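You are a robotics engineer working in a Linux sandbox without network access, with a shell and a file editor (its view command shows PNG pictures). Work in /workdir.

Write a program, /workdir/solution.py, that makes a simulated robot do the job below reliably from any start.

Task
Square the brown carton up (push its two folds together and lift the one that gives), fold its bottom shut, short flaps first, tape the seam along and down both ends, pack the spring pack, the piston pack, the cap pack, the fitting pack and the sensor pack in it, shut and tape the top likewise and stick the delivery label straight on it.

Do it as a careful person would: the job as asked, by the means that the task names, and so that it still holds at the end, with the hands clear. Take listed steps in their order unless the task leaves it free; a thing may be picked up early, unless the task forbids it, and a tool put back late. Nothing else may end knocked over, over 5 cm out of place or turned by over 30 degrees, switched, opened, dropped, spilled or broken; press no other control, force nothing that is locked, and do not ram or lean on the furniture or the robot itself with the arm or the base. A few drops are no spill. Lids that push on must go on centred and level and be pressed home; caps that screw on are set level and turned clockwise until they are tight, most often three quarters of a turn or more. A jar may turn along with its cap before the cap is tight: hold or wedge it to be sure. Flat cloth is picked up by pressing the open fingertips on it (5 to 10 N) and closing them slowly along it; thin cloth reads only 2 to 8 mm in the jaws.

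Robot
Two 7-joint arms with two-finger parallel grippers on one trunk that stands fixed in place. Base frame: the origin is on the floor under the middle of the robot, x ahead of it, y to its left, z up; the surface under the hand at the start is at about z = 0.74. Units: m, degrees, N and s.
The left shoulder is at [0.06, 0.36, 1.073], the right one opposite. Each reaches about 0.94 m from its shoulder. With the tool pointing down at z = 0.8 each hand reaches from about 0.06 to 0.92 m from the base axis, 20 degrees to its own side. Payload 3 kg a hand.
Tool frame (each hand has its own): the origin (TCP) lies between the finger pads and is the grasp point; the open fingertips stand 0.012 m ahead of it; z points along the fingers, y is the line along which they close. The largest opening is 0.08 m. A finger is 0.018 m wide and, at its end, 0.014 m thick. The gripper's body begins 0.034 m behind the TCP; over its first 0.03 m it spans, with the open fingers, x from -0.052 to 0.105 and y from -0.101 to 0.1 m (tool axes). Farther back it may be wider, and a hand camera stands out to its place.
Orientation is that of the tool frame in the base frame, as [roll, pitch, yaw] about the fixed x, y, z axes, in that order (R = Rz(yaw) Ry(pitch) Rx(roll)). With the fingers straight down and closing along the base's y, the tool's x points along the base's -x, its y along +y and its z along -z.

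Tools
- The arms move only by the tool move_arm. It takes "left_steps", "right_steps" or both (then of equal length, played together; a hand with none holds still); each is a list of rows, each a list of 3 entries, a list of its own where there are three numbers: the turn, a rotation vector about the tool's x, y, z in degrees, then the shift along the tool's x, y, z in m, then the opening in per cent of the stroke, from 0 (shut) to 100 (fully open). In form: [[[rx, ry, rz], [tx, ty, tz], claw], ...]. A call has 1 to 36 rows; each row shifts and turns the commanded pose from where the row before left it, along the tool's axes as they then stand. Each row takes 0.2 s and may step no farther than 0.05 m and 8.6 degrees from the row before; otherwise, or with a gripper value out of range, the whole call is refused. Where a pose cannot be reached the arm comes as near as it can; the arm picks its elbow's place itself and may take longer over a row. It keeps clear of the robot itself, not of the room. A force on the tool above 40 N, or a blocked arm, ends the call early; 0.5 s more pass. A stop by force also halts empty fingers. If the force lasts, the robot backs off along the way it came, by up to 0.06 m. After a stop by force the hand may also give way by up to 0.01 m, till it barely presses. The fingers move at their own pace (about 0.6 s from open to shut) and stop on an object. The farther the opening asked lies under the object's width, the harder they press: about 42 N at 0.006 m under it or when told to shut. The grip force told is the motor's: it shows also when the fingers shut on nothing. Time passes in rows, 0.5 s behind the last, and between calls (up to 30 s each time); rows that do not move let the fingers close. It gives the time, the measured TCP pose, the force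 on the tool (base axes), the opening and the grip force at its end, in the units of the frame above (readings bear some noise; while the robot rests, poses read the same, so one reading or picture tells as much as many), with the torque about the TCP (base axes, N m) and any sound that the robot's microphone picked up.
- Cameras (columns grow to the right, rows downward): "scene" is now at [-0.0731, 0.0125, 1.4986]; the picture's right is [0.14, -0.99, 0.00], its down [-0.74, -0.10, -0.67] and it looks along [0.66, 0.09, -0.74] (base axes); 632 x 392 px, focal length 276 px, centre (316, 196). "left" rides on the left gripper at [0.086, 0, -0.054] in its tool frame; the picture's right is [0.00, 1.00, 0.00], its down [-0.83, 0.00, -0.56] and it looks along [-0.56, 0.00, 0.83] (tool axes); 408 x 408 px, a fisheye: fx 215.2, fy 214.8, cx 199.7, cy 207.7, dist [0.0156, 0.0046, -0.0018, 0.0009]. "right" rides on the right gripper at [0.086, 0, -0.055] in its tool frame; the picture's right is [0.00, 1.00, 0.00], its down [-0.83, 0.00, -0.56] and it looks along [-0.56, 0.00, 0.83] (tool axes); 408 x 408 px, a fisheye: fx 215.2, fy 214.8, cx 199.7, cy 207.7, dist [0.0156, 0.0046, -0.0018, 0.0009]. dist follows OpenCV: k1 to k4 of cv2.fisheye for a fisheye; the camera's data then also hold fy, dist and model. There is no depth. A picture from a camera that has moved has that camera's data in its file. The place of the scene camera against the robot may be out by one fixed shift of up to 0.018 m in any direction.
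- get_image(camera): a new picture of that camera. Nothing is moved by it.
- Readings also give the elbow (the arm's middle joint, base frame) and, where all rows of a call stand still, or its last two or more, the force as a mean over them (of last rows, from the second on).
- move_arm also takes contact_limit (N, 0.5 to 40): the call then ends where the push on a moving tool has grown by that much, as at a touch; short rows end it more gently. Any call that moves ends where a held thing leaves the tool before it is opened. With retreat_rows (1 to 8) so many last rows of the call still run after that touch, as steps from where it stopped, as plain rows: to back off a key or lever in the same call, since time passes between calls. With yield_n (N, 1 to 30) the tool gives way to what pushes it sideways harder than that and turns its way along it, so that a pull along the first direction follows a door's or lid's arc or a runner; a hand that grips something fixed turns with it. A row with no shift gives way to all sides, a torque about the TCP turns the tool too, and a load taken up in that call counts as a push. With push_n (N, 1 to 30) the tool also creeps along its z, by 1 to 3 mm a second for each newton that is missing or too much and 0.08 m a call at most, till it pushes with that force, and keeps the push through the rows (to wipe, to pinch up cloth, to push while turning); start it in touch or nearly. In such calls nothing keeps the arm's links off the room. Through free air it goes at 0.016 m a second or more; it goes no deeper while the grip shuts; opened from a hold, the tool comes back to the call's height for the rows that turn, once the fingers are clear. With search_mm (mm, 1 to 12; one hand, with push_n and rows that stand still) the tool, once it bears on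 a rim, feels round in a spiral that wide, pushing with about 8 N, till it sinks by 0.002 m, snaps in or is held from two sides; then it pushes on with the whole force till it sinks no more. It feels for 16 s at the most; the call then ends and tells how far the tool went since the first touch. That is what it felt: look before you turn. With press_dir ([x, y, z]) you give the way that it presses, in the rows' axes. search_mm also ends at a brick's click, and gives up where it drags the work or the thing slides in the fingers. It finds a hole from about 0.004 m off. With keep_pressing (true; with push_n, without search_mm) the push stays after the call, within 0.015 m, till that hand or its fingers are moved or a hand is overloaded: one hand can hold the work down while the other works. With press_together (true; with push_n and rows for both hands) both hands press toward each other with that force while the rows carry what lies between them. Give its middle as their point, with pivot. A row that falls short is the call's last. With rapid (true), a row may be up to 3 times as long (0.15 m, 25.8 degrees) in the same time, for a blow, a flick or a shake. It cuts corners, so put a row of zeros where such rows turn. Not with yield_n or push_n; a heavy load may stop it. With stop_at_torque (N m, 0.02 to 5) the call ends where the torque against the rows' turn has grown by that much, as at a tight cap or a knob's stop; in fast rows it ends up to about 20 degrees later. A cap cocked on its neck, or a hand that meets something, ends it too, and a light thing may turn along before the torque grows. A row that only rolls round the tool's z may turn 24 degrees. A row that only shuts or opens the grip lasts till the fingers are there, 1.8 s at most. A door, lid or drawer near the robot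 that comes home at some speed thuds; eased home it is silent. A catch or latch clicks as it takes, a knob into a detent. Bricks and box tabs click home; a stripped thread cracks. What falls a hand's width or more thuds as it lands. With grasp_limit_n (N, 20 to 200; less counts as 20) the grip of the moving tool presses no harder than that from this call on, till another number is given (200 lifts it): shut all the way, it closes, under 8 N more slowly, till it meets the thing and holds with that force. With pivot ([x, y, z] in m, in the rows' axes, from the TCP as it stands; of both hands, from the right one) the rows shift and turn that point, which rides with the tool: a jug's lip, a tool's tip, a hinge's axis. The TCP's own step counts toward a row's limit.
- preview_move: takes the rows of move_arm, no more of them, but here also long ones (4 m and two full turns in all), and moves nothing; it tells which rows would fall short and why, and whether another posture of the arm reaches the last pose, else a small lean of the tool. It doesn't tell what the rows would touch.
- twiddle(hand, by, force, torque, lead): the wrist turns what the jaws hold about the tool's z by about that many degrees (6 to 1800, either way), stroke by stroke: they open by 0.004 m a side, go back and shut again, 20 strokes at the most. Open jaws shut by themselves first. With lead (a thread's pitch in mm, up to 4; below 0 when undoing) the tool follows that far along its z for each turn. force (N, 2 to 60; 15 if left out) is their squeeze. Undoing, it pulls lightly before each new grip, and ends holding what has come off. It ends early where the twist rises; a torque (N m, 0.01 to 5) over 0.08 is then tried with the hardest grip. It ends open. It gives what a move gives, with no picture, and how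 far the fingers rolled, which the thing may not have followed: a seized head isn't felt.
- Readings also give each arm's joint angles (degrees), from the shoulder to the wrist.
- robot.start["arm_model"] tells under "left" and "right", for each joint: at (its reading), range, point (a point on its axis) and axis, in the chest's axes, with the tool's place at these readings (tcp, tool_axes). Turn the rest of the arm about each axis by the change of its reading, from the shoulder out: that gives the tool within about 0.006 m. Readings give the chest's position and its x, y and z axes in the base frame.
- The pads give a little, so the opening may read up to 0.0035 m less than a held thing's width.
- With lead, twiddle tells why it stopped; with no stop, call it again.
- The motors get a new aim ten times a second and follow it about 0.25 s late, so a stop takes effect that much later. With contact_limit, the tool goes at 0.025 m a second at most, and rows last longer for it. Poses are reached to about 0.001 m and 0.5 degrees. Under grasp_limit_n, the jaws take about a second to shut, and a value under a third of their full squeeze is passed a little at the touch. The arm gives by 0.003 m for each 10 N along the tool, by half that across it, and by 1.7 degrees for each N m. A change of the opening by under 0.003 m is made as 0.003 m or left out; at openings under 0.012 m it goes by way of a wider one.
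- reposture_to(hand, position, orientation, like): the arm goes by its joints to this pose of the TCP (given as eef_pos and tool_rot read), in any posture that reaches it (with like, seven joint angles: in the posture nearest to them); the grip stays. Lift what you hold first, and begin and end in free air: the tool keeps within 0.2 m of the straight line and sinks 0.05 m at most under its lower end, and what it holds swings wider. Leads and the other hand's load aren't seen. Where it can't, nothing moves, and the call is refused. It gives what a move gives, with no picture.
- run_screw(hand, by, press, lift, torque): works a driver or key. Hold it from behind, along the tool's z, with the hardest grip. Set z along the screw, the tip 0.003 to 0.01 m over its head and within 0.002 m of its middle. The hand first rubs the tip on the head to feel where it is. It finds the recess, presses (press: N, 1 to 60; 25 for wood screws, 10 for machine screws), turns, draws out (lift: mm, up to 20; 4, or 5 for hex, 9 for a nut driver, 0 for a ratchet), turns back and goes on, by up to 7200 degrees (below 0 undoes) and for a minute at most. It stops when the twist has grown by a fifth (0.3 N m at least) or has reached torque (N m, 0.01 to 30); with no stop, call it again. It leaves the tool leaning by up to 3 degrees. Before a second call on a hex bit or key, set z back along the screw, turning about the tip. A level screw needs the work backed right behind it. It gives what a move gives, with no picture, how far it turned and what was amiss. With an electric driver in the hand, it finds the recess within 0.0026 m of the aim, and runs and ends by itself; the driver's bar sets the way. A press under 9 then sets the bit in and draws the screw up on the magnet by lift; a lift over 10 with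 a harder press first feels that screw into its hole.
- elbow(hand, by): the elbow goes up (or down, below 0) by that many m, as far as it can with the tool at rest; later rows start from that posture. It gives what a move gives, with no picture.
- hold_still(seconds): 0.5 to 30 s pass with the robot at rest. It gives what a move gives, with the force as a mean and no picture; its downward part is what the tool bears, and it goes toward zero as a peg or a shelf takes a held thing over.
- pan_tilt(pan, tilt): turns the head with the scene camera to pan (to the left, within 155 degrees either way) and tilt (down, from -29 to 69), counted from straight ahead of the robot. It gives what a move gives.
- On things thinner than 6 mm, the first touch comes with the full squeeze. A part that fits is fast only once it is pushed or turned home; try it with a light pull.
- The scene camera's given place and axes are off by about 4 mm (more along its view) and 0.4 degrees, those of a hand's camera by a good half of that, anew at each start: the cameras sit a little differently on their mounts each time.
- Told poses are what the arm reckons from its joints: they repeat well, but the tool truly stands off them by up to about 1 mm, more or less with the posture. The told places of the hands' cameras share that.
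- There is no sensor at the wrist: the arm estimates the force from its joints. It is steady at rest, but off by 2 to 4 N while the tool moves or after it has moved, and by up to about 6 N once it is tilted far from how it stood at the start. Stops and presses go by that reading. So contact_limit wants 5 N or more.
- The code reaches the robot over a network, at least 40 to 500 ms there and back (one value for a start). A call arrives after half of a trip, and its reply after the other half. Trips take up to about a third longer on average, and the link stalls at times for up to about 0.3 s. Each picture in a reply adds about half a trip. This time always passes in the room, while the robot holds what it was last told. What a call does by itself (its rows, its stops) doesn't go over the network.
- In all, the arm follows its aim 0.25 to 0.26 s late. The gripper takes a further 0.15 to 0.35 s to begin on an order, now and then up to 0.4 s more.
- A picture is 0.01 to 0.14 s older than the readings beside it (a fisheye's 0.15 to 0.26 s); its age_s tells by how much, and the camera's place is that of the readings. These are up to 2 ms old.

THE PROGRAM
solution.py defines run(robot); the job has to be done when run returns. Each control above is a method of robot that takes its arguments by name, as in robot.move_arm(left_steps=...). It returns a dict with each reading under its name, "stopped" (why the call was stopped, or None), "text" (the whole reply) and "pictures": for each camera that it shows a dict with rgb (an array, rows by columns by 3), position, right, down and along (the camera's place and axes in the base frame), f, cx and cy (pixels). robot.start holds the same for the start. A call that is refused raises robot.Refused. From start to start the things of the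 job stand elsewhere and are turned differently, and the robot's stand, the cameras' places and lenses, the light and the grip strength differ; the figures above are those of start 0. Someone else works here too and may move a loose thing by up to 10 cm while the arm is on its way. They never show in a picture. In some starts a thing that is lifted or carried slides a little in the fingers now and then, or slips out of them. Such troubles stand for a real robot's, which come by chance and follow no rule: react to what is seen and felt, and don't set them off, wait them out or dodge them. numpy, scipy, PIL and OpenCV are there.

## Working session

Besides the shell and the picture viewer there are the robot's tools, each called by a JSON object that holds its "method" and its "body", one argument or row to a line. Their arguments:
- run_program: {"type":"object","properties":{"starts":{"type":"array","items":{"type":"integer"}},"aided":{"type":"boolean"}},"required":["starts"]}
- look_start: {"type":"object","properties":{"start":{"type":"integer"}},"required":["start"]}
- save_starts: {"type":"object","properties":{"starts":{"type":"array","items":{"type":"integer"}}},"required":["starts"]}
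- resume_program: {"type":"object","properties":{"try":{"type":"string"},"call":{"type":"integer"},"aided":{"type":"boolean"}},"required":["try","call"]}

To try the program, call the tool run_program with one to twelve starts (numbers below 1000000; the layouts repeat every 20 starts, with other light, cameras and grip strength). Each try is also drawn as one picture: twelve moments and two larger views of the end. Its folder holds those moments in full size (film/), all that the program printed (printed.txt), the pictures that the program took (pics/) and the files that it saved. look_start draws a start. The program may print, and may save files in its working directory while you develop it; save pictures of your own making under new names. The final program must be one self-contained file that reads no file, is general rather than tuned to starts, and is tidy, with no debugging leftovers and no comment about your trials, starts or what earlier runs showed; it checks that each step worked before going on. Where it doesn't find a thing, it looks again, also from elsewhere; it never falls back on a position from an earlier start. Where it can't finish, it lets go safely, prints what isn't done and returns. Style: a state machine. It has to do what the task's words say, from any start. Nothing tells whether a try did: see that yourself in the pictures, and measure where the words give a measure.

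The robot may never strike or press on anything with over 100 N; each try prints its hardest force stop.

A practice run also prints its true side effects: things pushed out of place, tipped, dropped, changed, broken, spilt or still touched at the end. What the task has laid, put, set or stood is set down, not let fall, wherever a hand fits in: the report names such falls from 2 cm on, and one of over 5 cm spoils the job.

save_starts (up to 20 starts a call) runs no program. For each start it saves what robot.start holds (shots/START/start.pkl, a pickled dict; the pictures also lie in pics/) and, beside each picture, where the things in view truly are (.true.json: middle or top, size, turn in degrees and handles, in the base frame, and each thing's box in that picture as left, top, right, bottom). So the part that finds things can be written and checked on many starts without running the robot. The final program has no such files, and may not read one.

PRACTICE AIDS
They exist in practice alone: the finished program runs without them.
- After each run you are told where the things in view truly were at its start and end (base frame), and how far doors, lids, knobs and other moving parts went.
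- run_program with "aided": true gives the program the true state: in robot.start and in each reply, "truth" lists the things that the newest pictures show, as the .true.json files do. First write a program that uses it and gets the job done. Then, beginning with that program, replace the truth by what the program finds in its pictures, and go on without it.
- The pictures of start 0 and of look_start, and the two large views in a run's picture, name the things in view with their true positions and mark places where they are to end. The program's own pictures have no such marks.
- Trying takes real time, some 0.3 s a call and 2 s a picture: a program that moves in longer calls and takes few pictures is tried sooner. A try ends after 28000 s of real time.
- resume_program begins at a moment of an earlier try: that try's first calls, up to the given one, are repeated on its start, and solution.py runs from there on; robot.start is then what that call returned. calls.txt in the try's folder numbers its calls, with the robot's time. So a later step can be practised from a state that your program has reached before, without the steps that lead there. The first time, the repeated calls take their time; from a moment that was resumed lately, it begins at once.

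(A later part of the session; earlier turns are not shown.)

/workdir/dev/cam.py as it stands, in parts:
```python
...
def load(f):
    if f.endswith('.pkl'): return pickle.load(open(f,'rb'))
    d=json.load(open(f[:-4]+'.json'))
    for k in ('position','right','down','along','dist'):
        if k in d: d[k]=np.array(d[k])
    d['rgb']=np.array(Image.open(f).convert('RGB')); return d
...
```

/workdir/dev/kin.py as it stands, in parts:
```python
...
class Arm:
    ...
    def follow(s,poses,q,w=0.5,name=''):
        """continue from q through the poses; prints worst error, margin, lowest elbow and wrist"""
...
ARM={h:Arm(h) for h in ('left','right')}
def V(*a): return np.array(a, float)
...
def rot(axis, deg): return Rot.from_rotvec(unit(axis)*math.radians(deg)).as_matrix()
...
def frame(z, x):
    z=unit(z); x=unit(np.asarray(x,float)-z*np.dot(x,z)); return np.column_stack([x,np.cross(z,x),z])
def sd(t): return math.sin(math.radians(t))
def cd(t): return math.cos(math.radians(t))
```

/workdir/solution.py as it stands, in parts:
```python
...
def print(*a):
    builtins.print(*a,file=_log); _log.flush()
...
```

```bash
cd /workdir; ls dev; cat dev/base0.py dev/common0.py dev/geo.py
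```

```text
base0.py
cam.py
common0.py
ex1.py
ex10.py
ex2.py
ex3.py
ex4.py
ex5.py
ex6.py
ex7.py
ex8.py
ex9.py
geo.py
kin.py
mont.py
import math, pickle
import numpy as np
import cv2
from scipy.spatial.transform import Rotation as Rot, Slerp

def V(*a): return np.array(a, float)
def unit(v): v=np.asarray(v,float); return v/np.linalg.norm(v)
def rot(axis, deg): return Rot.from_rotvec(unit(axis)*math.radians(deg)).as_matrix()
X,Y,Z=np.eye(3)
DOWN=np.diag([-1.,1,-1])
def frame(z, x):
    z=unit(z); x=unit(np.asarray(x,float)-z*np.dot(x,z)); return np.column_stack([x,np.cross(z,x),z])
CAM_AT=V(0.086,0,-0.054); CAM_TILT=rot(Y,-34.25)
def cam_pose(eye, target, xdir):
    Rc=frame(np.asarray(target)-eye, xdir)
    R=Rc@CAM_TILT.T
    return np.asarray(eye)-R@CAM_AT, R

class Bot:
    def __init__(s, robot):
        s.r=robot; s.last=robot.start; s.cmd={}
        for h in ('left','right'): s.cmd[h]=list(s.pose(h))+[s.last[h+'_opening']]
        s.n=0
    def pose(s,h):
        return np.array(s.last[h+'_eef_pos']), Rot.from_euler('xyz',s.last[h+'_tool_rot'],degrees=True).as_matrix()
    def force(s,h): return np.array(s.last[h+'_ft_force'])
    def show(s,tag=''):
        L=s.last
        print(tag,'t=%.1f'%L['time_s'],'stop=',L.get('stopped'))
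        for h in ('left','right'):
            print('   ',h,L[h+'_eef_pos'],L[h+'_tool_rot'],'F',L[h+'_ft_force'],'T',L[h+'_torque'],'o',L[h+'_opening'],L[h+'_gripper_force'],L[h+'_joint angles'])
    def go(s, left=None, right=None, step=0.04, turn=7., soft=False, **kw):
        # each: list of (p,R,opening)
        ways={h:w for h,w in (('left',left),('right',right)) if w is not None}
        ways={h:(w if isinstance(w,list) else [w]) for h,w in ways.items()}
        n=max(len(w) for w in ways.values())
        rows={h:[] for h in ways}
        cur={h:list(s.cmd[h]) for h in ways}
        for i in range(n):
            tgt={}
            k=1
            for h,w in ways.items():
                t=list(w[min(i,len(w)-1)])+[None]*2
                t=[cur[h][j] if t[j] is None else t[j] for j in range(3)]
                tgt[h]=t
                k=max(k,math.ceil(np.linalg.norm(t[0]-cur[h][0])/step),math.ceil(np.degrees(Rot.from_matrix(cur[h][1].T@t[1]).magnitude())/turn))
            for h in ways:
                p,R,o=cur[h]; rv=Rot.from_matrix(R.T@tgt[h][1]).as_rotvec()/k; d=(tgt[h][0]-p)/k
                for j in range(k):
                    rows[h].append([np.degrees(rv).tolist(),(R.T@d).tolist(),float(np.clip(tgt[h][2]/0.08*100,0,100))])
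                    R=R@Rot.from_rotvec(rv).as_matrix()
                cur[h]=tgt[h]
        N=len(next(iter(rows.values())))
        for a in range(0,N,36):
            s.last=s.r.move_arm(**{h+'_steps':rows[h][a:a+36] for h in rows},**kw)
            if s.last['stopped']: break
        for h in ways:
            s.cmd[h]=cur[h]
            pm,Rm=s.pose(h); ep=np.linalg.norm(pm-cur[h][0]); er=np.degrees(Rot.from_matrix(Rm.T@cur[h][1]).magnitude())
            if (ep>0.012 or er>5) and not s.last['stopped']: print('OFF',h,round(ep,4),round(er,1),s.last['text'][:400].replace(chr(10),' | '))
            if s.last['stopped'] or kw.get('push_n') or kw.get('yield_n'): s.cmd[h]=list(s.pose(h))+[cur[h][2]]
        if s.last['stopped'] and not ('contact_limit' in kw or soft):
            s.show('STOP'); s.angles('STOP'); s.look('scene','sstop'); raise RuntimeError(s.last['stopped'])
        return s.last['stopped']
    def grip(s,h,o,**kw):
        s.cmd[h][2]=o
        for i in range(3):
            s.last=s.r.move_arm(**{h+'_steps':[[[0,0,0],[0,0,0],o/0.08*100]]*3},**kw)
            w=s.last[h+'_opening']
            if abs(w-o)<0.002 or s.last[h+'_gripper_force']>12: break
        print('grip',h,i,w,s.last[h+'_gripper_force'])
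        return w
    def pic(s,cam,name=None):
        r=s.r.get_image(camera=cam)
        p=r['pictures'][cam]
        if name:
            pickle.dump(dict(p,truth=r.get('truth')),open(name+'.pkl','wb'))
        return p
    def truth(s,name):
        for t in s.last.get('truth') or []:
            if t['name']==name: return t
    def angles(s,tag=''):
        out=[]
        for t in s.last.get('truth') or []:
            if 'now' in t and (abs(t['now'])<0.5 or t['name'].endswith('back wall')): pass
            elif 'now' in t: out.append('%s=%g'%(t['name'][13:].replace(' flap','').replace('bottom','B').replace('top','T').replace(' ','_'),t['now']))
            elif t['name']=='brown carton': out.append('C=%s yaw %g tilt %g'%(t['centre'],t['yaw'],t['tilt']))
        print(tag,'t=%.1f'%s.last['time_s'],(s.last.get('stopped') or '')[:60],'FL',s.last['left_ft_force'],'FR',s.last['right_ft_force'],' '.join(sorted(out)))
    def wait(s,t): s.last=s.r.hold_still(seconds=t)
    def look(s,cam,name=None):
        r=s.r.get_image(camera=cam); s.last=dict(s.last,truth=r.get('truth'))
        p=r['pictures'][cam]
        if name: pickle.dump(dict(p,truth=r.get('truth')),open(name+'.pkl','wb'))
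        return p
def tip(p,R,o=None): return (np.asarray(p)-0.012*R[:,2],R,o)
import builtins,time
_log=open('log.txt','w')
def print(*a):
    builtins.print(*a,file=_log); _log.flush()
def sd(t): return math.sin(math.radians(t))
def cd(t): return math.cos(math.radians(t))
def up(w,d): return (w[0]+d,)+tuple(w[1:])
def yawR(deg): return rot(Z,deg)@DOWN
ROLLER=V(-0.1795,-0.034,-0.002)
def gun(c,t,lam):
    u=-Z*cd(lam)-t*sd(lam); v=-t*cd(lam)+Z*sd(lam); R=np.column_stack([-u,v,np.cross(-u,v)])
    return (c-R@ROLLER,R)
def ft(b,h,tag=''):
    L=b.last; print(tag,'t=%.1f'%L['time_s'],(L.get('stopped') or '')[:50],h[0],'p',L[h+'_eef_pos'],'F',L[h+'_ft_force'],'T',L[h+'_torque'],'o',L[h+'_opening'], L['text'][L['text'].find('sound'):][:80] if 'sound' in L['text'] else '')
def repost(b,h,p,R,like):
    b.last=b.r.reposture_to(hand=h,position=list(map(float,p)),orientation=Rot.from_matrix(R).as_euler('xyz',degrees=True).tolist(),like=list(map(float,like)))
    b.cmd[h]=[np.array(p),R,b.cmd[h][2]]
def run(robot):
    import traceback
    t0=time.time()
    try: main(robot)
    except Exception: print(traceback.format_exc())
    print('real',time.time()-t0)
def turn(w,o,M):
    return (o+M@(w[0]-o),M@w[1])+tuple(w[2:])
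def T(b,n):
    return b.truth('brown carton'+(' '+n if n else ''))
def allang(b,tag):
    out=[]
    for t in b.last.get('truth') or []:
        if 'now' in t and (abs(t['now'])<0.6 or t['name'].endswith('back wall')): pass
        elif 'now' in t: out.append('%s=%g'%(t['name'][13:].replace(' flap','').replace('bottom','B').replace('top','T').replace(' ','_'),t['now']))
        elif t['name']=='brown carton': out.append('C=%s yaw %g tilt %g'%(t['centre'],t['yaw'],t['tilt']))
    print(tag,'t=%.1f'%b.last['time_s'],'FL',b.last['left_ft_force'],'FR',b.last['right_ft_force'],' '.join(sorted(out)))
def carton(b):
    for t in b.last['truth']:
        if 'carton' in t['name']: print('  ',t['name'][13:],t.get('centre'),t.get('now'),t.get('pivot'),t.get('axis'),t.get('yaw'),t.get('tilt'))
TZ=0.74
def short_pose(hinge,i,k,th,r=0.053,lean=25,o=0.08,off=0.0):
    z=-Z*cd(lean)+i*sd(lean); R=frame(z,k); s=np.sign(R[:,1]@i)
    P=hinge+r*(i*sd(th)+Z*cd(th))+(0.0105+off)*(-i*cd(th)+Z*sd(th))
    return (P-R@V(0,s*(o/2+0.007),0.0055),R,o)
def flat_pose(hinge,i,th,r=0.055,lean=20,o=0.08,off=0.0):
    R=frame(-Z*cd(lean)+i*sd(lean),-i); n=-i*cd(th)+Z*sd(th)
    P=hinge+r*(i*sd(th)+Z*cd(th))+(0.0035+off+0.009*abs(R[:,0]@n))*n
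    return (P-0.0125*R[:,2],R,o)
def long_pose(hinge,i,th,r=0.055,lean=20,o=0.08,off=0.0):
    if th>=-lean: return flat_pose(hinge,i,th,r,lean,o,off)
    R=frame(-Z*cd(lean)+i*sd(lean),-i); n=-i*cd(th)+Z*sd(th)
    E=hinge+0.08*(i*sd(th)+Z*cd(th))+0.0035*n
    return (E+(0.009+off)*R[:,0]+(0.08-r-0.0125)*R[:,2],R,o)
```

```bash
cd /workdir; cat dev/ex8.py dev/ex9.py dev/ex10.py; cat dev/ex4.py; cat dev/kin.py
```

```text
def main(robot):
    b=Bot(robot); b.cmd['left'][2]=0
    b.look('scene')
    C=V(0.618,-0.131,0.922)
    def pinch(s,t,th,o=None,r=0.060):
        H=C+s*0.08*(X*cd(t)+Y*sd(t))-(s<0)*0.065*X; d=Z*cd(th)-s*Y*sd(th); n=s*Y*cd(th)+Z*sd(th)
        return (H+r*d+0.00175*n,frame(-d,-X),o)
    b.go(right=[up(pinch(-1,74,0,0.04),0.07*Z-0.1*Y),up(pinch(-1,74,0,0.04),0.06*Z)]); b.show()
    b.go(right=pinch(-1,74,0),step=0.02); allang(b,'in')
    b.grip('right',0,grasp_limit_n=60)
    def TT(): print('      T',b.last['left_torque'],b.last['right_torque'])
    b.go(left=pinch(1,90,0),right=pinch(-1,90,0),step=0.01); allang(b,'square'); TT()
    for th in (-10,-20,-40,-60,-80,-90,-75,-60,-45):
        ts=np.linspace(b.__dict__.get('th',0),th,5)[1:]; b.th=th
        b.go(left=[pinch(1,90,t) for t in ts],right=[pinch(-1,90,t) for t in ts]); allang(b,'splay %d'%th); TT()
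        if th==-90: b.look('scene','s0'); b.show()
    b.go(left=[pinch(1,90,-45,0.03)]*3,right=[pinch(-1,90,-45,0.03)]*3); allang(b,'open')
    b.go(left=pinch(1,90,-45,0.03,0.16),right=pinch(-1,90,-45,0.03,0.16)); b.look('scene','s1'); allang(b,'free'); carton(b)
def main(robot):
    b=Bot(robot)
    C=V(0.617,-0.131,0.918)
    def both(th,off=0.0,**k):
        return dict(left=flat_pose(C-0.12*X,X,th,off=off,**k),right=flat_pose(C+0.12*X,-X,th,off=off,**k))
    def sweep(t0,t1,**k):
        W=[both(t,r=np.interp(t,[70,100],[0.055,0.04]),**k) for t in np.linspace(t0,t1,2+int(abs(t1-t0)/8))]
        b.go(left=[w['left'] for w in W],right=[w['right'] for w in W],step=0.012); allang(b,'fold %d'%t1)
    G=both(0,0.012)
    b.go(left=[(V(0.5,0.12,1.1),DOWN,0.08),up(G['left'],0.08*Z)],right=[(V(0.65,-0.4,1.1),yawR(60),0.08),(V(0.7,-0.3,1.1),yawR(150),0.08),up(G['right'],0.08*Z)])
    b.go(**G,step=0.02); b.look('scene','s0'); allang(b,'beside'); b.show()
    sweep(0,20); sweep(20,45); sweep(45,70); sweep(70,90); b.show()
    sweep(90,30); sweep(30,90)
    for i in range(3): b.wait(6); allang(b,'hold')
    sweep(90,30); b.wait(5); b.look('scene'); allang(b,'rest')
    sweep(30,100); b.look('scene','s1'); sweep(100,30)
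    G=both(30)
    b.go(left=[up(G['left'],0.1*Z),(V(0.5,0.15,1.1),yawR(-45))],right=[up(G['right'],0.1*Z),(V(0.65,-0.4,1.1),yawR(90))]); b.look('scene','s9'); allang(b,'free')
def main(robot):
    b=Bot(robot)
    C=V(0.6125,-0.133,0.922); w=V(-sd(4),cd(4),0)
    def both(th,off=0.0,**k):
        k=dict(lean=np.interp(th,[0,70],[20,35]),r=0.052,off=off)
        return dict(left=long_pose(C+0.08*w,-w,th,**k),right=long_pose(C-0.08*w,w,th,**k))
    def sweep(t0,t1,**k):
        W=[both(t) for t in np.linspace(t0,t1,2+int(abs(t1-t0)/8))]
        b.go(left=[w['left'] for w in W],right=[w['right'] for w in W],step=0.012); allang(b,'fold %d'%t1)
    G=both(-46,0.015)
    b.go(left=up(G['left'],0.08*Z),right=up(G['right'],0.08*Z))
    b.go(**G,step=0.02); b.look('scene','s0'); allang(b,'beside'); b.show()
    t0=-46
    for t in (-20,0,10,20,30,45,60,75,90):
        sweep(t0,t); t0=t
        if t in (30,90): b.look('scene','s%d'%t)
    sweep(90,30)
    G=both(30)
    b.go(left=[up(G['left'],0.1*Z+0.1*Y)],right=[up(G['right'],0.1*Z-0.1*Y)]); b.look('scene','s9'); allang(b,'free')
def main(robot):
    b=Bot(robot); b.cmd['right'][2]=0
    t=-X
    for y,lam,x0,x1,dz in ((-0.05,10,0.64,0.52,0.007),(-0.17,10,0.66,0.54,0.009),(-0.24,-25,0.62,0.52,0.010),(-0.31,10,0.54,0.66,0.007),(-0.11,55,0.68,0.58,0.012)):
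        c=V(x0,y,0.7525+0.012)
        b.go(right=[gun(c+0.03*Z,t,lam),gun(c+0.006*Z,t,lam)])
        b.go(right=gun(c-0.02*Z,t,lam),step=0.003,contact_limit=5); ft(b,'right','touch')
        p,R=b.cmd['right'][:2]; c=p+R@ROLLER-dz*Z; print(c)
        b.go(right=gun(c,t,lam)); ft(b,'right','press')
        c=c+(x1-x0)*X
        b.go(right=gun(c,t,lam),step=0.012); ft(b,'right','rolled'); print(b.truth('red tape gun'))
        b.go(right=gun(c+0.04*Z,t,lam),step=0.02); ft(b,'right','lifted')
    b.go(right=gun(V(0.65,-0.4,0.85),t,10))
    b.go(left=cam_pose(V(0.56,-0.1,0.96),V(0.575,-0.17,0.75),Y-Z)); b.look('left','l0')
import pickle, math, numpy as np
from scipy.spatial.transform import Rotation as Rot
_s=pickle.load(open('/workdir/shots/0/start.pkl','rb'))
CH=np.array([0,0,1.073])
def _rm(a,t):
    K=np.array([[0,-a[2],a[1]],[a[2],0,-a[0]],[-a[1],a[0],0]]); return np.eye(3)+math.sin(t)*K+(1-math.cos(t))*K@K
class Arm:
    def __init__(s,h):
        m=_s['arm_model'][h]; s.h=h
        s.q0=np.array(m['at']); s.lo,s.hi=np.array(m['range']).T
        s.pt=np.array(m['point'])+CH; s.ax=np.array(m['axis']); s.ax/=np.linalg.norm(s.ax,axis=1)[:,None]
        s.tcp=np.array(m['tcp'])+CH; s.R=Rot.from_matrix(np.array(m['tool_axes']).T).as_matrix()
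    def fk(s,q):
        R=np.eye(3); t=np.zeros(3); P=[];A=[]
        for i in range(7):
            P.append(R@s.pt[i]+t); A.append(R@s.ax[i])
            M=_rm(s.ax[i],math.radians(q[i]-s.q0[i])); t=R@(s.pt[i]-M@s.pt[i])+t; R=R@M
        return R@s.tcp+t,R@s.R,np.array(P),np.array(A)
    def ik(s,p,R,q,it=60,pref=None,w=0.0):
        q=np.array(q,float)
        for _ in range(it):
            p1,R1,P,A=s.fk(q)
            e=np.r_[p-p1,0.3*Rot.from_matrix(R@R1.T).as_rotvec()]
            J=np.vstack([np.cross(A,p1-P).T,0.3*A.T])
            n=np.linalg.norm(e)
            if n<2e-4 and not w: break
            if n>0.08: e*=0.08/n
            free=np.ones(7,bool)
            for k in range(3):
                Jf=J*free; Ji=Jf.T@np.linalg.inv(Jf@Jf.T+1e-4*np.eye(6)); d=np.degrees(Ji@e)
                if w:
                    mid=(s.lo+s.hi)/2; x=(q-mid)/((s.hi-s.lo)/2)
                    g=-20*x**7*w+(0 if pref is None else 0.1*w*(pref-q))
                    d+=((np.eye(7)-Ji@Jf)@(g*free))
                bad=((q+d<s.lo+1)&(d<0))|((q+d>s.hi-1)&(d>0))
                if not (bad&free).any(): break
                free&=~bad
            q=np.clip(q+d*free,s.lo+1,s.hi-1)
        p1,R1,P,A=s.fk(q)
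        return q,np.linalg.norm(p-p1)+0.3*Rot.from_matrix(R@R1.T).magnitude()
    def margin(s,q): return np.minimum(q-s.lo,s.hi-q).min()
    def solutions(s,p,R,n=30,seed=0):
        rng=np.random.default_rng(seed); out=[]
        for i in range(n):
            q=s.q0+rng.normal(size=7)*[40,25,40,20,60,40,90] if i else s.q0
            q,e=s.ik(p,R,np.clip(q,s.lo+5,s.hi-5),40)
            if e>2e-3: continue
            q,e=s.ik(p,R,q,30,w=1); q,e=s.ik(p,R,q)
            if e<1e-3 and all(np.abs(q-o).max()>25 for o in out): out.append(q)
        return sorted(out,key=lambda q:-s.margin(q))
    def follow(s,poses,q,w=0.5,name=''):
        """continue from q through the poses; prints worst error, margin, lowest elbow and wrist"""
        p0,R0,_,_=s.fk(q); worst=0; mg=99; le=lw=9; Q=[]
        for t in poses:
            p,R=t[0],t[1]
            rv=Rot.from_matrix(R0.T@R).as_rotvec(); k=max(1,math.ceil(np.linalg.norm(p-p0)/0.04),math.ceil(np.degrees(np.linalg.norm(rv))/8))
            for j in range(1,k+1):
                pp=p0+(p-p0)*j/k; RR=R0@Rot.from_rotvec(rv*j/k).as_matrix()
                q,e=s.ik(pp,RR,q,3,w=w); q,e=s.ik(pp,RR,q,15)
                P=s.fk(q)[2]; worst=max(worst,e); mg=min(mg,s.margin(q)); le=min(le,P[3,2]); lw=min(lw,P[4,2])
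            p0,R0=p,R; Q.append(q)
        if name: print('%-28s %s err %.4f margin %3.0f elbow z %.2f wrist z %.2f q'%(name,s.h[0],worst,mg,le,lw),np.round(q).astype(int))
        return q,worst,mg,Q
ARM={h:Arm(h) for h in ('left','right')}
def V(*a): return np.array(a, float)
def unit(v): v=np.asarray(v,float); return v/np.linalg.norm(v)
def rot(axis, deg): return Rot.from_rotvec(unit(axis)*math.radians(deg)).as_matrix()
X,Y,Z=np.eye(3)
def frame(z, x):
    z=unit(z); x=unit(np.asarray(x,float)-z*np.dot(x,z)); return np.column_stack([x,np.cross(z,x),z])
def sd(t): return math.sin(math.radians(t))
def cd(t): return math.cos(math.radians(t))
```

View /workdir/start0/pics/000_scene.png

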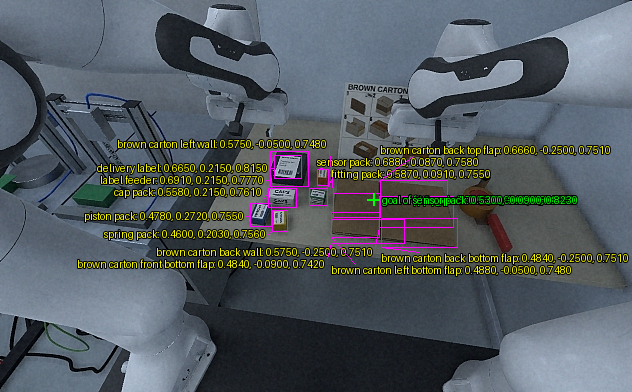

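```bash
cd /workdir; ls; ls runs | tail -30; cat runs/013_start0/solution.py | tail -30; tail -30 runs/025_start13/log.txt; python3 -c "
import json;d=json.load(open('shots/13/pics/000_scene.true.json'));print(json.dumps(d)[:3000])"
```

```text
dev
last
pics
runs
shots
solution.py
start0
v
002_start1
003_start0
004_start13
005_start13
006_start13
007_start13
008_start13
009_start13
010_start13
011_start13
012_start0
013_start0
014_start0
015_start0
016_start13
017_start13
018_start13
019_start13
020_start13
021_start13
022_start13
023_start13
024_start13
025_start13
026_start13
    import traceback
    t0=time.time()
    try: main(robot)
    except Exception: print(traceback.format_exc())
    print('real',time.time()-t0)
def main(robot):
    b=Bot(robot)
    u=V(cd(5),sd(5),0); g=V(0.594,-0.478,0.767)-0.037*u-0.016*np.cross(Z,u); R=frame(-Z,-u)
    b.go(right=[(g+0.15*Z,R,0.05),(g+0.03*Z,R),(g,R)]); b.look('right','g0')
    b.grip('right',0); ft(b,'right','gripped')
    print(b.truth('red tape gun'))
    for dz in (0.003,0.006,0.012,0.025,0.05):
        b.go(right=(g+dz*Z,R),step=0.004); b.wait(0.5); ft(b,'right','lifted'); print(b.truth('red tape gun'))
    b.look('right','g1')
    t=-X; c=V(0.68,-0.22,0.7525+0.012)
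    b.go(right=[(g+0.3*Z,R),gun(c+0.06*Z,t,20)]); b.wait(1); ft(b,'right','use'); b.show(); b.look('scene','s0'); print(b.last['truth'])
    eye=V(0.60,-0.05,0.83)
    b.go(left=cam_pose(eye,V(0.64,-0.22,0.79),-Y+Z)); b.show(); b.look('left','l0')
    b.go(right=gun(c+0.01*Z,t,20))
    b.go(right=gun(c-0.02*Z,t,20),step=0.003,contact_limit=6); ft(b,'right','touch')
    p,R=b.cmd['right'][:2]; c=p+R@ROLLER-0.003*Z; print(c)
    b.go(right=gun(c,t,20)); ft(b,'right','press'); b.look('left','l1')
    for d in (0.01,0.02,0.04,0.06,0.09,0.12):
        b.go(right=gun(c+d*t,t,20),step=0.01); ft(b,'right','roll %g'%d); b.angles()
    b.look('left','l2'); print(b.last['truth'])
    c=c+0.12*t
    b.go(right=gun(c+0.02*Z+0.02*t,t,20),step=0.01); ft(b,'right','lift'); b.look('left','l3'); b.angles()
    b.go(right=gun(c+0.04*Z+0.0*t,t,0),step=0.01); ft(b,'right','lift'); b.look('left','l4'); b.angles()
    b.go(right=gun(c+0.06*Z-0.02*t,t,-25),step=0.01); ft(b,'right','lift'); b.look('left','l5'); b.angles()
    b.look('scene','s1'); print(b.last['text'])
beside t=131.8 FL [1.7, 0.4, 0.5] FR [0.1, -0.6, -0.4] C=[0.616, -0.213, 0.871] yaw 0 tilt 90 back_B=-46 front_B=-45.2 left_wall=89.2 right_wall=89.2
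 t=131.8 stop= None
    left [0.4689, -0.13, 0.9847] [180.0, 19.8, -179.7] F [1.7, 0.4, 0.5] T [-0.08, 0.39, -0.29] o 0.08 0.0 [-66.1, -35.1, 113.7, 114.3, 24.4, 40.2, 38.4]
    right [0.7556, -0.1734, 0.9929] [178.8, 15.3, -7.4] F [0.1, -0.6, -0.4] T [-0.22, 0.02, 0.08] o 0.08 0.1 [5.1, 50.8, 16.7, 52.3, -7.6, 92.8, -154.7]
fold 20 t=133.6 FL [-2.9, 1.6, 1.8] FR [7.0, -1.6, 0.4] C=[0.616, -0.213, 0.871] yaw 2 tilt 90 back_B=-45.9 front_B=-45.2 left_B=19.2 left_wall=88.2 right_B=19 right_wall=88.2
fold 45 t=135.2 FL [-1.7, -0.6, 2.1] FR [2.9, 1.5, 1.1] C=[0.618, -0.212, 0.871] yaw 2 tilt 90 back_B=-45.9 front_B=-45.2 left_B=44.1 left_wall=87.9 right_B=43.2 right_wall=87.9
fold 70 t=136.9 FL [-1.0, 0.3, 2.7] FR [2.3, -1.7, 3.4] C=[0.619, -0.211, 0.871] yaw 3 tilt 90 back_B=-45.9 front_B=-45.2 left_B=67.7 left_wall=87.5 right_B=67.3 right_wall=87.5
fold 90 t=138.4 FL [4.2, 0.6, 7.9] FR [-4.4, -2.5, 11.6] C=[0.619, -0.211, 0.871] yaw 3 tilt 90 back_B=-45.9 front_B=-52.8 left_B=82.9 left_wall=87.5 right_B=75.7 right_wall=87.5
 t=138.4 stop= None
    left [0.5392, -0.1298, 0.9393] [180.0, 20.1, -179.8] F [4.2, 0.6, 7.9] T [0.11, 0.23, -0.33] o 0.08 0.0 [-82.7, -42.8, 124.4, 105.1, 30.0, 38.0, 31.9]
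    right [0.6906, -0.1651, 0.9448] [178.8, 15.2, -7.5] F [-4.4, -2.5, 11.6] T [0.14, 0.09, 0.02] o 0.08 0.1 [1.6, 37.0, 18.6, 83.6, -5.8, 75.3, -152.5]
fold 30 t=140.8 FL [2.0, -0.3, 0.2] FR [-0.6, -1.2, -1.0] C=[0.618, -0.212, 0.871] yaw 3 tilt 90 back_B=-45.9 front_B=-45.4 left_B=41.2 left_wall=87.3 right_B=37.7 right_wall=87.3
fold 90 t=143.2 FL [4.6, 0.4, 4.3] FR [-4.7, -0.9, 13.2] C=[0.618, -0.212, 0.871] yaw 3 tilt 90 back_B=-45.9 front_B=-54 left_B=84.2 left_wall=87.1 right_B=76 right_wall=87.1
hold t=149.8 FL [4.7, 0.3, 3.6] FR [-4.6, -1.1, 13.2] C=[0.619, -0.212, 0.871] yaw 3 tilt 90 back_B=-45.9 front_B=-54 left_B=84.4 left_wall=87.1 right_B=76 right_wall=87.1
hold t=156.4 FL [4.8, 0.3, 3.5] FR [-3.9, -0.8, 12.8] C=[0.619, -0.212, 0.871] yaw 3 tilt 90 back_B=-45.8 front_B=-54 left_B=84.5 left_wall=87.1 right_B=76.1 right_wall=87.1
hold t=163.1 FL [4.8, 0.3, 3.7] FR [-3.3, -0.7, 12.5] C=[0.619, -0.212, 0.871] yaw 3 tilt 90 back_B=-45.8 front_B=-54 left_B=84.5 left_wall=87.1 right_B=76.1 right_wall=87.1
fold 30 t=165.6 FL [0.8, -0.3, -0.4] FR [-0.4, 0.7, -1.1] C=[0.618, -0.213, 0.871] yaw 3 tilt 90 back_B=-45.8 front_B=-45.4 left_B=49.6 left_wall=87 right_B=44.3 right_wall=87
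rest t=171.2 FL [0.8, -0.3, -0.4] FR [-0.2, 0.4, -1.1] C=[0.618, -0.213, 0.871] yaw 3 tilt 90 back_B=-45.8 front_B=-45.4 left_B=49.6 left_wall=87 right_B=44.3 right_wall=87
fold 100 t=174.1 FL [5.2, 1.2, 5.9] FR [-10.1, -0.7, 16.6] C=[0.619, -0.214, 0.871] yaw 4 tilt 90 back_B=-45.8 front_B=-60.4 left_B=93.6 left_wall=87.8 right_B=80.1 right_wall=87.8
fold 30 t=176.8 FL [1.9, 0.0, 1.6] FR [-0.7, -1.5, -0.5] C=[0.613, -0.215, 0.871] yaw 4 tilt 90 back_B=-45.7 front_B=-45.4 left_B=51.8 left_wall=86.5 right_B=45.3 right_wall=86.5
free t=181.0 FL [0.6, -0.5, -0.8] FR [0.1, 1.4, -1.1] C=[0.613, -0.215, 0.871] yaw 4 tilt 90 back_B=-45.7 front_B=-45.4 front_T=1.4 left_B=51.8 left_wall=86.5 right_B=45.3
real 96.0666913986206
{"time_s": 0.0, "things": [{"name": "brown carton", "centre": [0.536, -0.172, 0.742], "size": [0.24, 0.101, 0.004], "yaw": -85.0, "tilt": 0, "foot_top_z": [0.74, 0.743]}, {"name": "spring pack", "centre": [0.488, 0.286, 0.756], "size": [0.06, 0.045, 0.032], "yaw": 34.0, "tilt": 0, "foot_top_z": [0.74, 0.772], "box": [249, 204, 267, 224]}, {"name": "brown carton inside", "top": [0.492, -0.176, 0.823], "size": [0.228, 0.148], "yaw": -85.0}, {"name": "piston pack", "centre": [0.543, 0.091, 0.755], "size": [0.07, 0.05, 0.03], "yaw": 63.0, "tilt": 0, "foot_top_z": [0.74, 0.77], "box": [300, 197, 323, 217]}, {"name": "cap pack", "centre": [0.629, 0.245, 0.761], "size": [0.09, 0.046, 0.042], "yaw": 54.0, "tilt": 0, "foot_top_z": [0.74, 0.782], "box": [264, 176, 288, 199]}, {"name": "fitting pack", "centre": [0.634, 0.141, 0.755], "size": [0.055, 0.042, 0.03], "yaw": 30.0, "tilt": 0, "foot_top_z": [0.74, 0.77], "box": [295, 181, 309, 197]}, {"name": "sensor pack", "centre": [0.735, 0.003, 0.758], "size": [0.05, 0.04, 0.036], "yaw": -82.0, "tilt": 0, "foot_top_z": [0.74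, 0.776], "box": [330, 168, 343, 180]}, {"name": "delivery label", "centre": [0.75, 0.157, 0.815], "size": [0.076, 0.114, 0.0], "yaw": -95.0, "tilt": 0, "foot_top_z": [0.814, 0.816], "box": [289, 150, 312, 169]}, {"name": "brown carton left wall", "centre": [0.532, -0.132, 0.748], "moves": "turns", "axis": [-1.0, -0.1, 0.0], "pivot": [0.54, -0.212, 0.749], "now": 2.0, "shut_open": [90.0, 0.0], "box": [347, 204, 394, 225]}, {"name": "brown carton left bottom flap", "centre": [0.445, -0.141, 0.748], "handles": [[0.416, -0.169, 0.749]], "moves": "turns", "axis": [0.1, -0.99, 0.03], "pivot": [0.486, -0.137, 0.748], "now": 0.0, "shut_open": [90.0, 0.0], "box": [351, 224, 398, 244]}, {"name": "brown carton front bottom flap", "centre": [0.445, -0.181, 0.742], "handles": [[0.41, -0.145, 0.742]], "moves": "turns", "axis": [-0.1, 1.0, 0.0], "pivot": [0.486, -0.177, 0.742], "now": 0.0, "shut_open": [90.0, 0.0], "box": [351, 226, 421, 246]}, {"name": "brown carton left top flap", "centre": [0.62, -0.124, 0.748], "handles": [[0.652, -0.121, 0.748]], "moves": "turns", "axis": [-0.1, 0.99, -0.03], "pivot": [0.579, -0.128, 0.748], "now": 0.0, "shut_open": [90.0, 0.0], "box": [347, 189, 388, 205]}, {"name": "brown carton back wall", "centre": [0.552, -0.331, 0.751], "moves": "turns", "axis": [-1.0, -0.1, 0.0], "pivot": [0.563, -0.451, 0.749], "now": 178.0, "shut_open": [90.0, 0.0], "box": [388, 203, 460, 225]}, {"name": "brown carton back bottom flap", "centre": [0.461, -0.34, 0.751], "handles": [[0.432, -0.382, 0.751]], "moves": "turns", "axis": [0.1, -1.0, 0.0], "pivot": [0.501, -0.336, 0.751], "now": 0.0, "shut_open": [90.0, 0.0], "box": [395, 225, 468, 244]}, {"name": "brown carton front top flap", "centre": [0.627, -0.163, 0.742], "handles": [[0.659, -0.16, 0.742]], "moves": "turns",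 "axis": [0.1, -1.0, 0.0], "pivot": [0.587, -0.167, 0.742], "now": 0.0, "shut_open": [90.0, 0.0]}, {"name": "label feede
```

```bash
cd /workdir; cat > /tmp/k1.py <<'E'
import sys; sys.path.insert(0,'dev')
from kin import *
DOWN=np.diag([-1.,1,-1])
def yawR(d): return rot(Z,d)@DOWN
A=ARM['right']
for C in (V(0.6125,-0.133,0.92),V(0.55,-0.12,0.92),V(0.68,-0.15,0.92),V(0.6125,-0.133,0.845),V(0.68,-0.15,0.845)):
    R=frame(-Z*cd(45)+Y*sd(45),Y)
    A.follow([(V(0.6,-0.35,1.1),yawR(-45)),(C+V(0,-0.05,0.1),R),(C,R)],A.q0,name='H %s'%C)
    R=frame(-Z*cd(50)-Y*sd(50),Y)
    ARM['left'].follow([(V(0.5,0.2,1.1),yawR(-45)),(C+V(-0.05,0.15,0.03),R),(C+V(-0.05,0.03,0.01),R)],ARM['left'].q0,name='F %s'%C)
E
python3 /tmp/k1.py; tail -5 runs/025_start13/calls.txt
```

```text
H [ 0.6125 -0.133   0.92  ]  r err 0.0000 margin  46 elbow z 1.34 wrist z 1.10 q [  9  20   5 120  63  48  56]
F [ 0.6125 -0.133   0.92  ]  l err 0.0000 margin  38 elbow z 1.32 wrist z 1.09 q [  30   27    9  110   78   35 -117]
H [ 0.55 -0.12  0.92]        r err 0.0000 margin  41 elbow z 1.36 wrist z 1.10 q [ 12  12   5 132  69  45  52]
F [ 0.55 -0.12  0.92]        l err 0.0000 margin  33 elbow z 1.34 wrist z 1.10 q [  38   19    4  121   87   34 -124]
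H [ 0.68 -0.15  0.92]        r err 0.0000 margin  46 elbow z 1.31 wrist z 1.10 q [  7  28   4 107  58  53  60]
F [ 0.68 -0.15  0.92]        l err 0.0000 margin  40 elbow z 1.28 wrist z 1.08 q [  25   37   13   96   66   36 -109]
H [ 0.6125 -0.133   0.845 ]  r err 0.0000 margin  46 elbow z 1.31 wrist z 1.03 q [  8  29   7 118  68  44  48]
F [ 0.6125 -0.133   0.845 ]  l err 0.0000 margin  37 elbow z 1.28 wrist z 1.03 q [  27   36   13  107   83   32 -127]
H [ 0.68  -0.15   0.845]     r err 0.0000 margin  46 elbow z 1.28 wrist z 1.03 q [  5  37   6 105  61  48  54]
F [ 0.68  -0.15   0.845]     l err 0.0000 margin  40 elbow z 1.24 wrist z 1.02 q [  23   45   16   93   68   32 -116]
91 174.1 s move_arm
92 174.2 s get_image
93 176.8 s move_arm
94 181.0 s move_arm
95 181.1 s get_image
```

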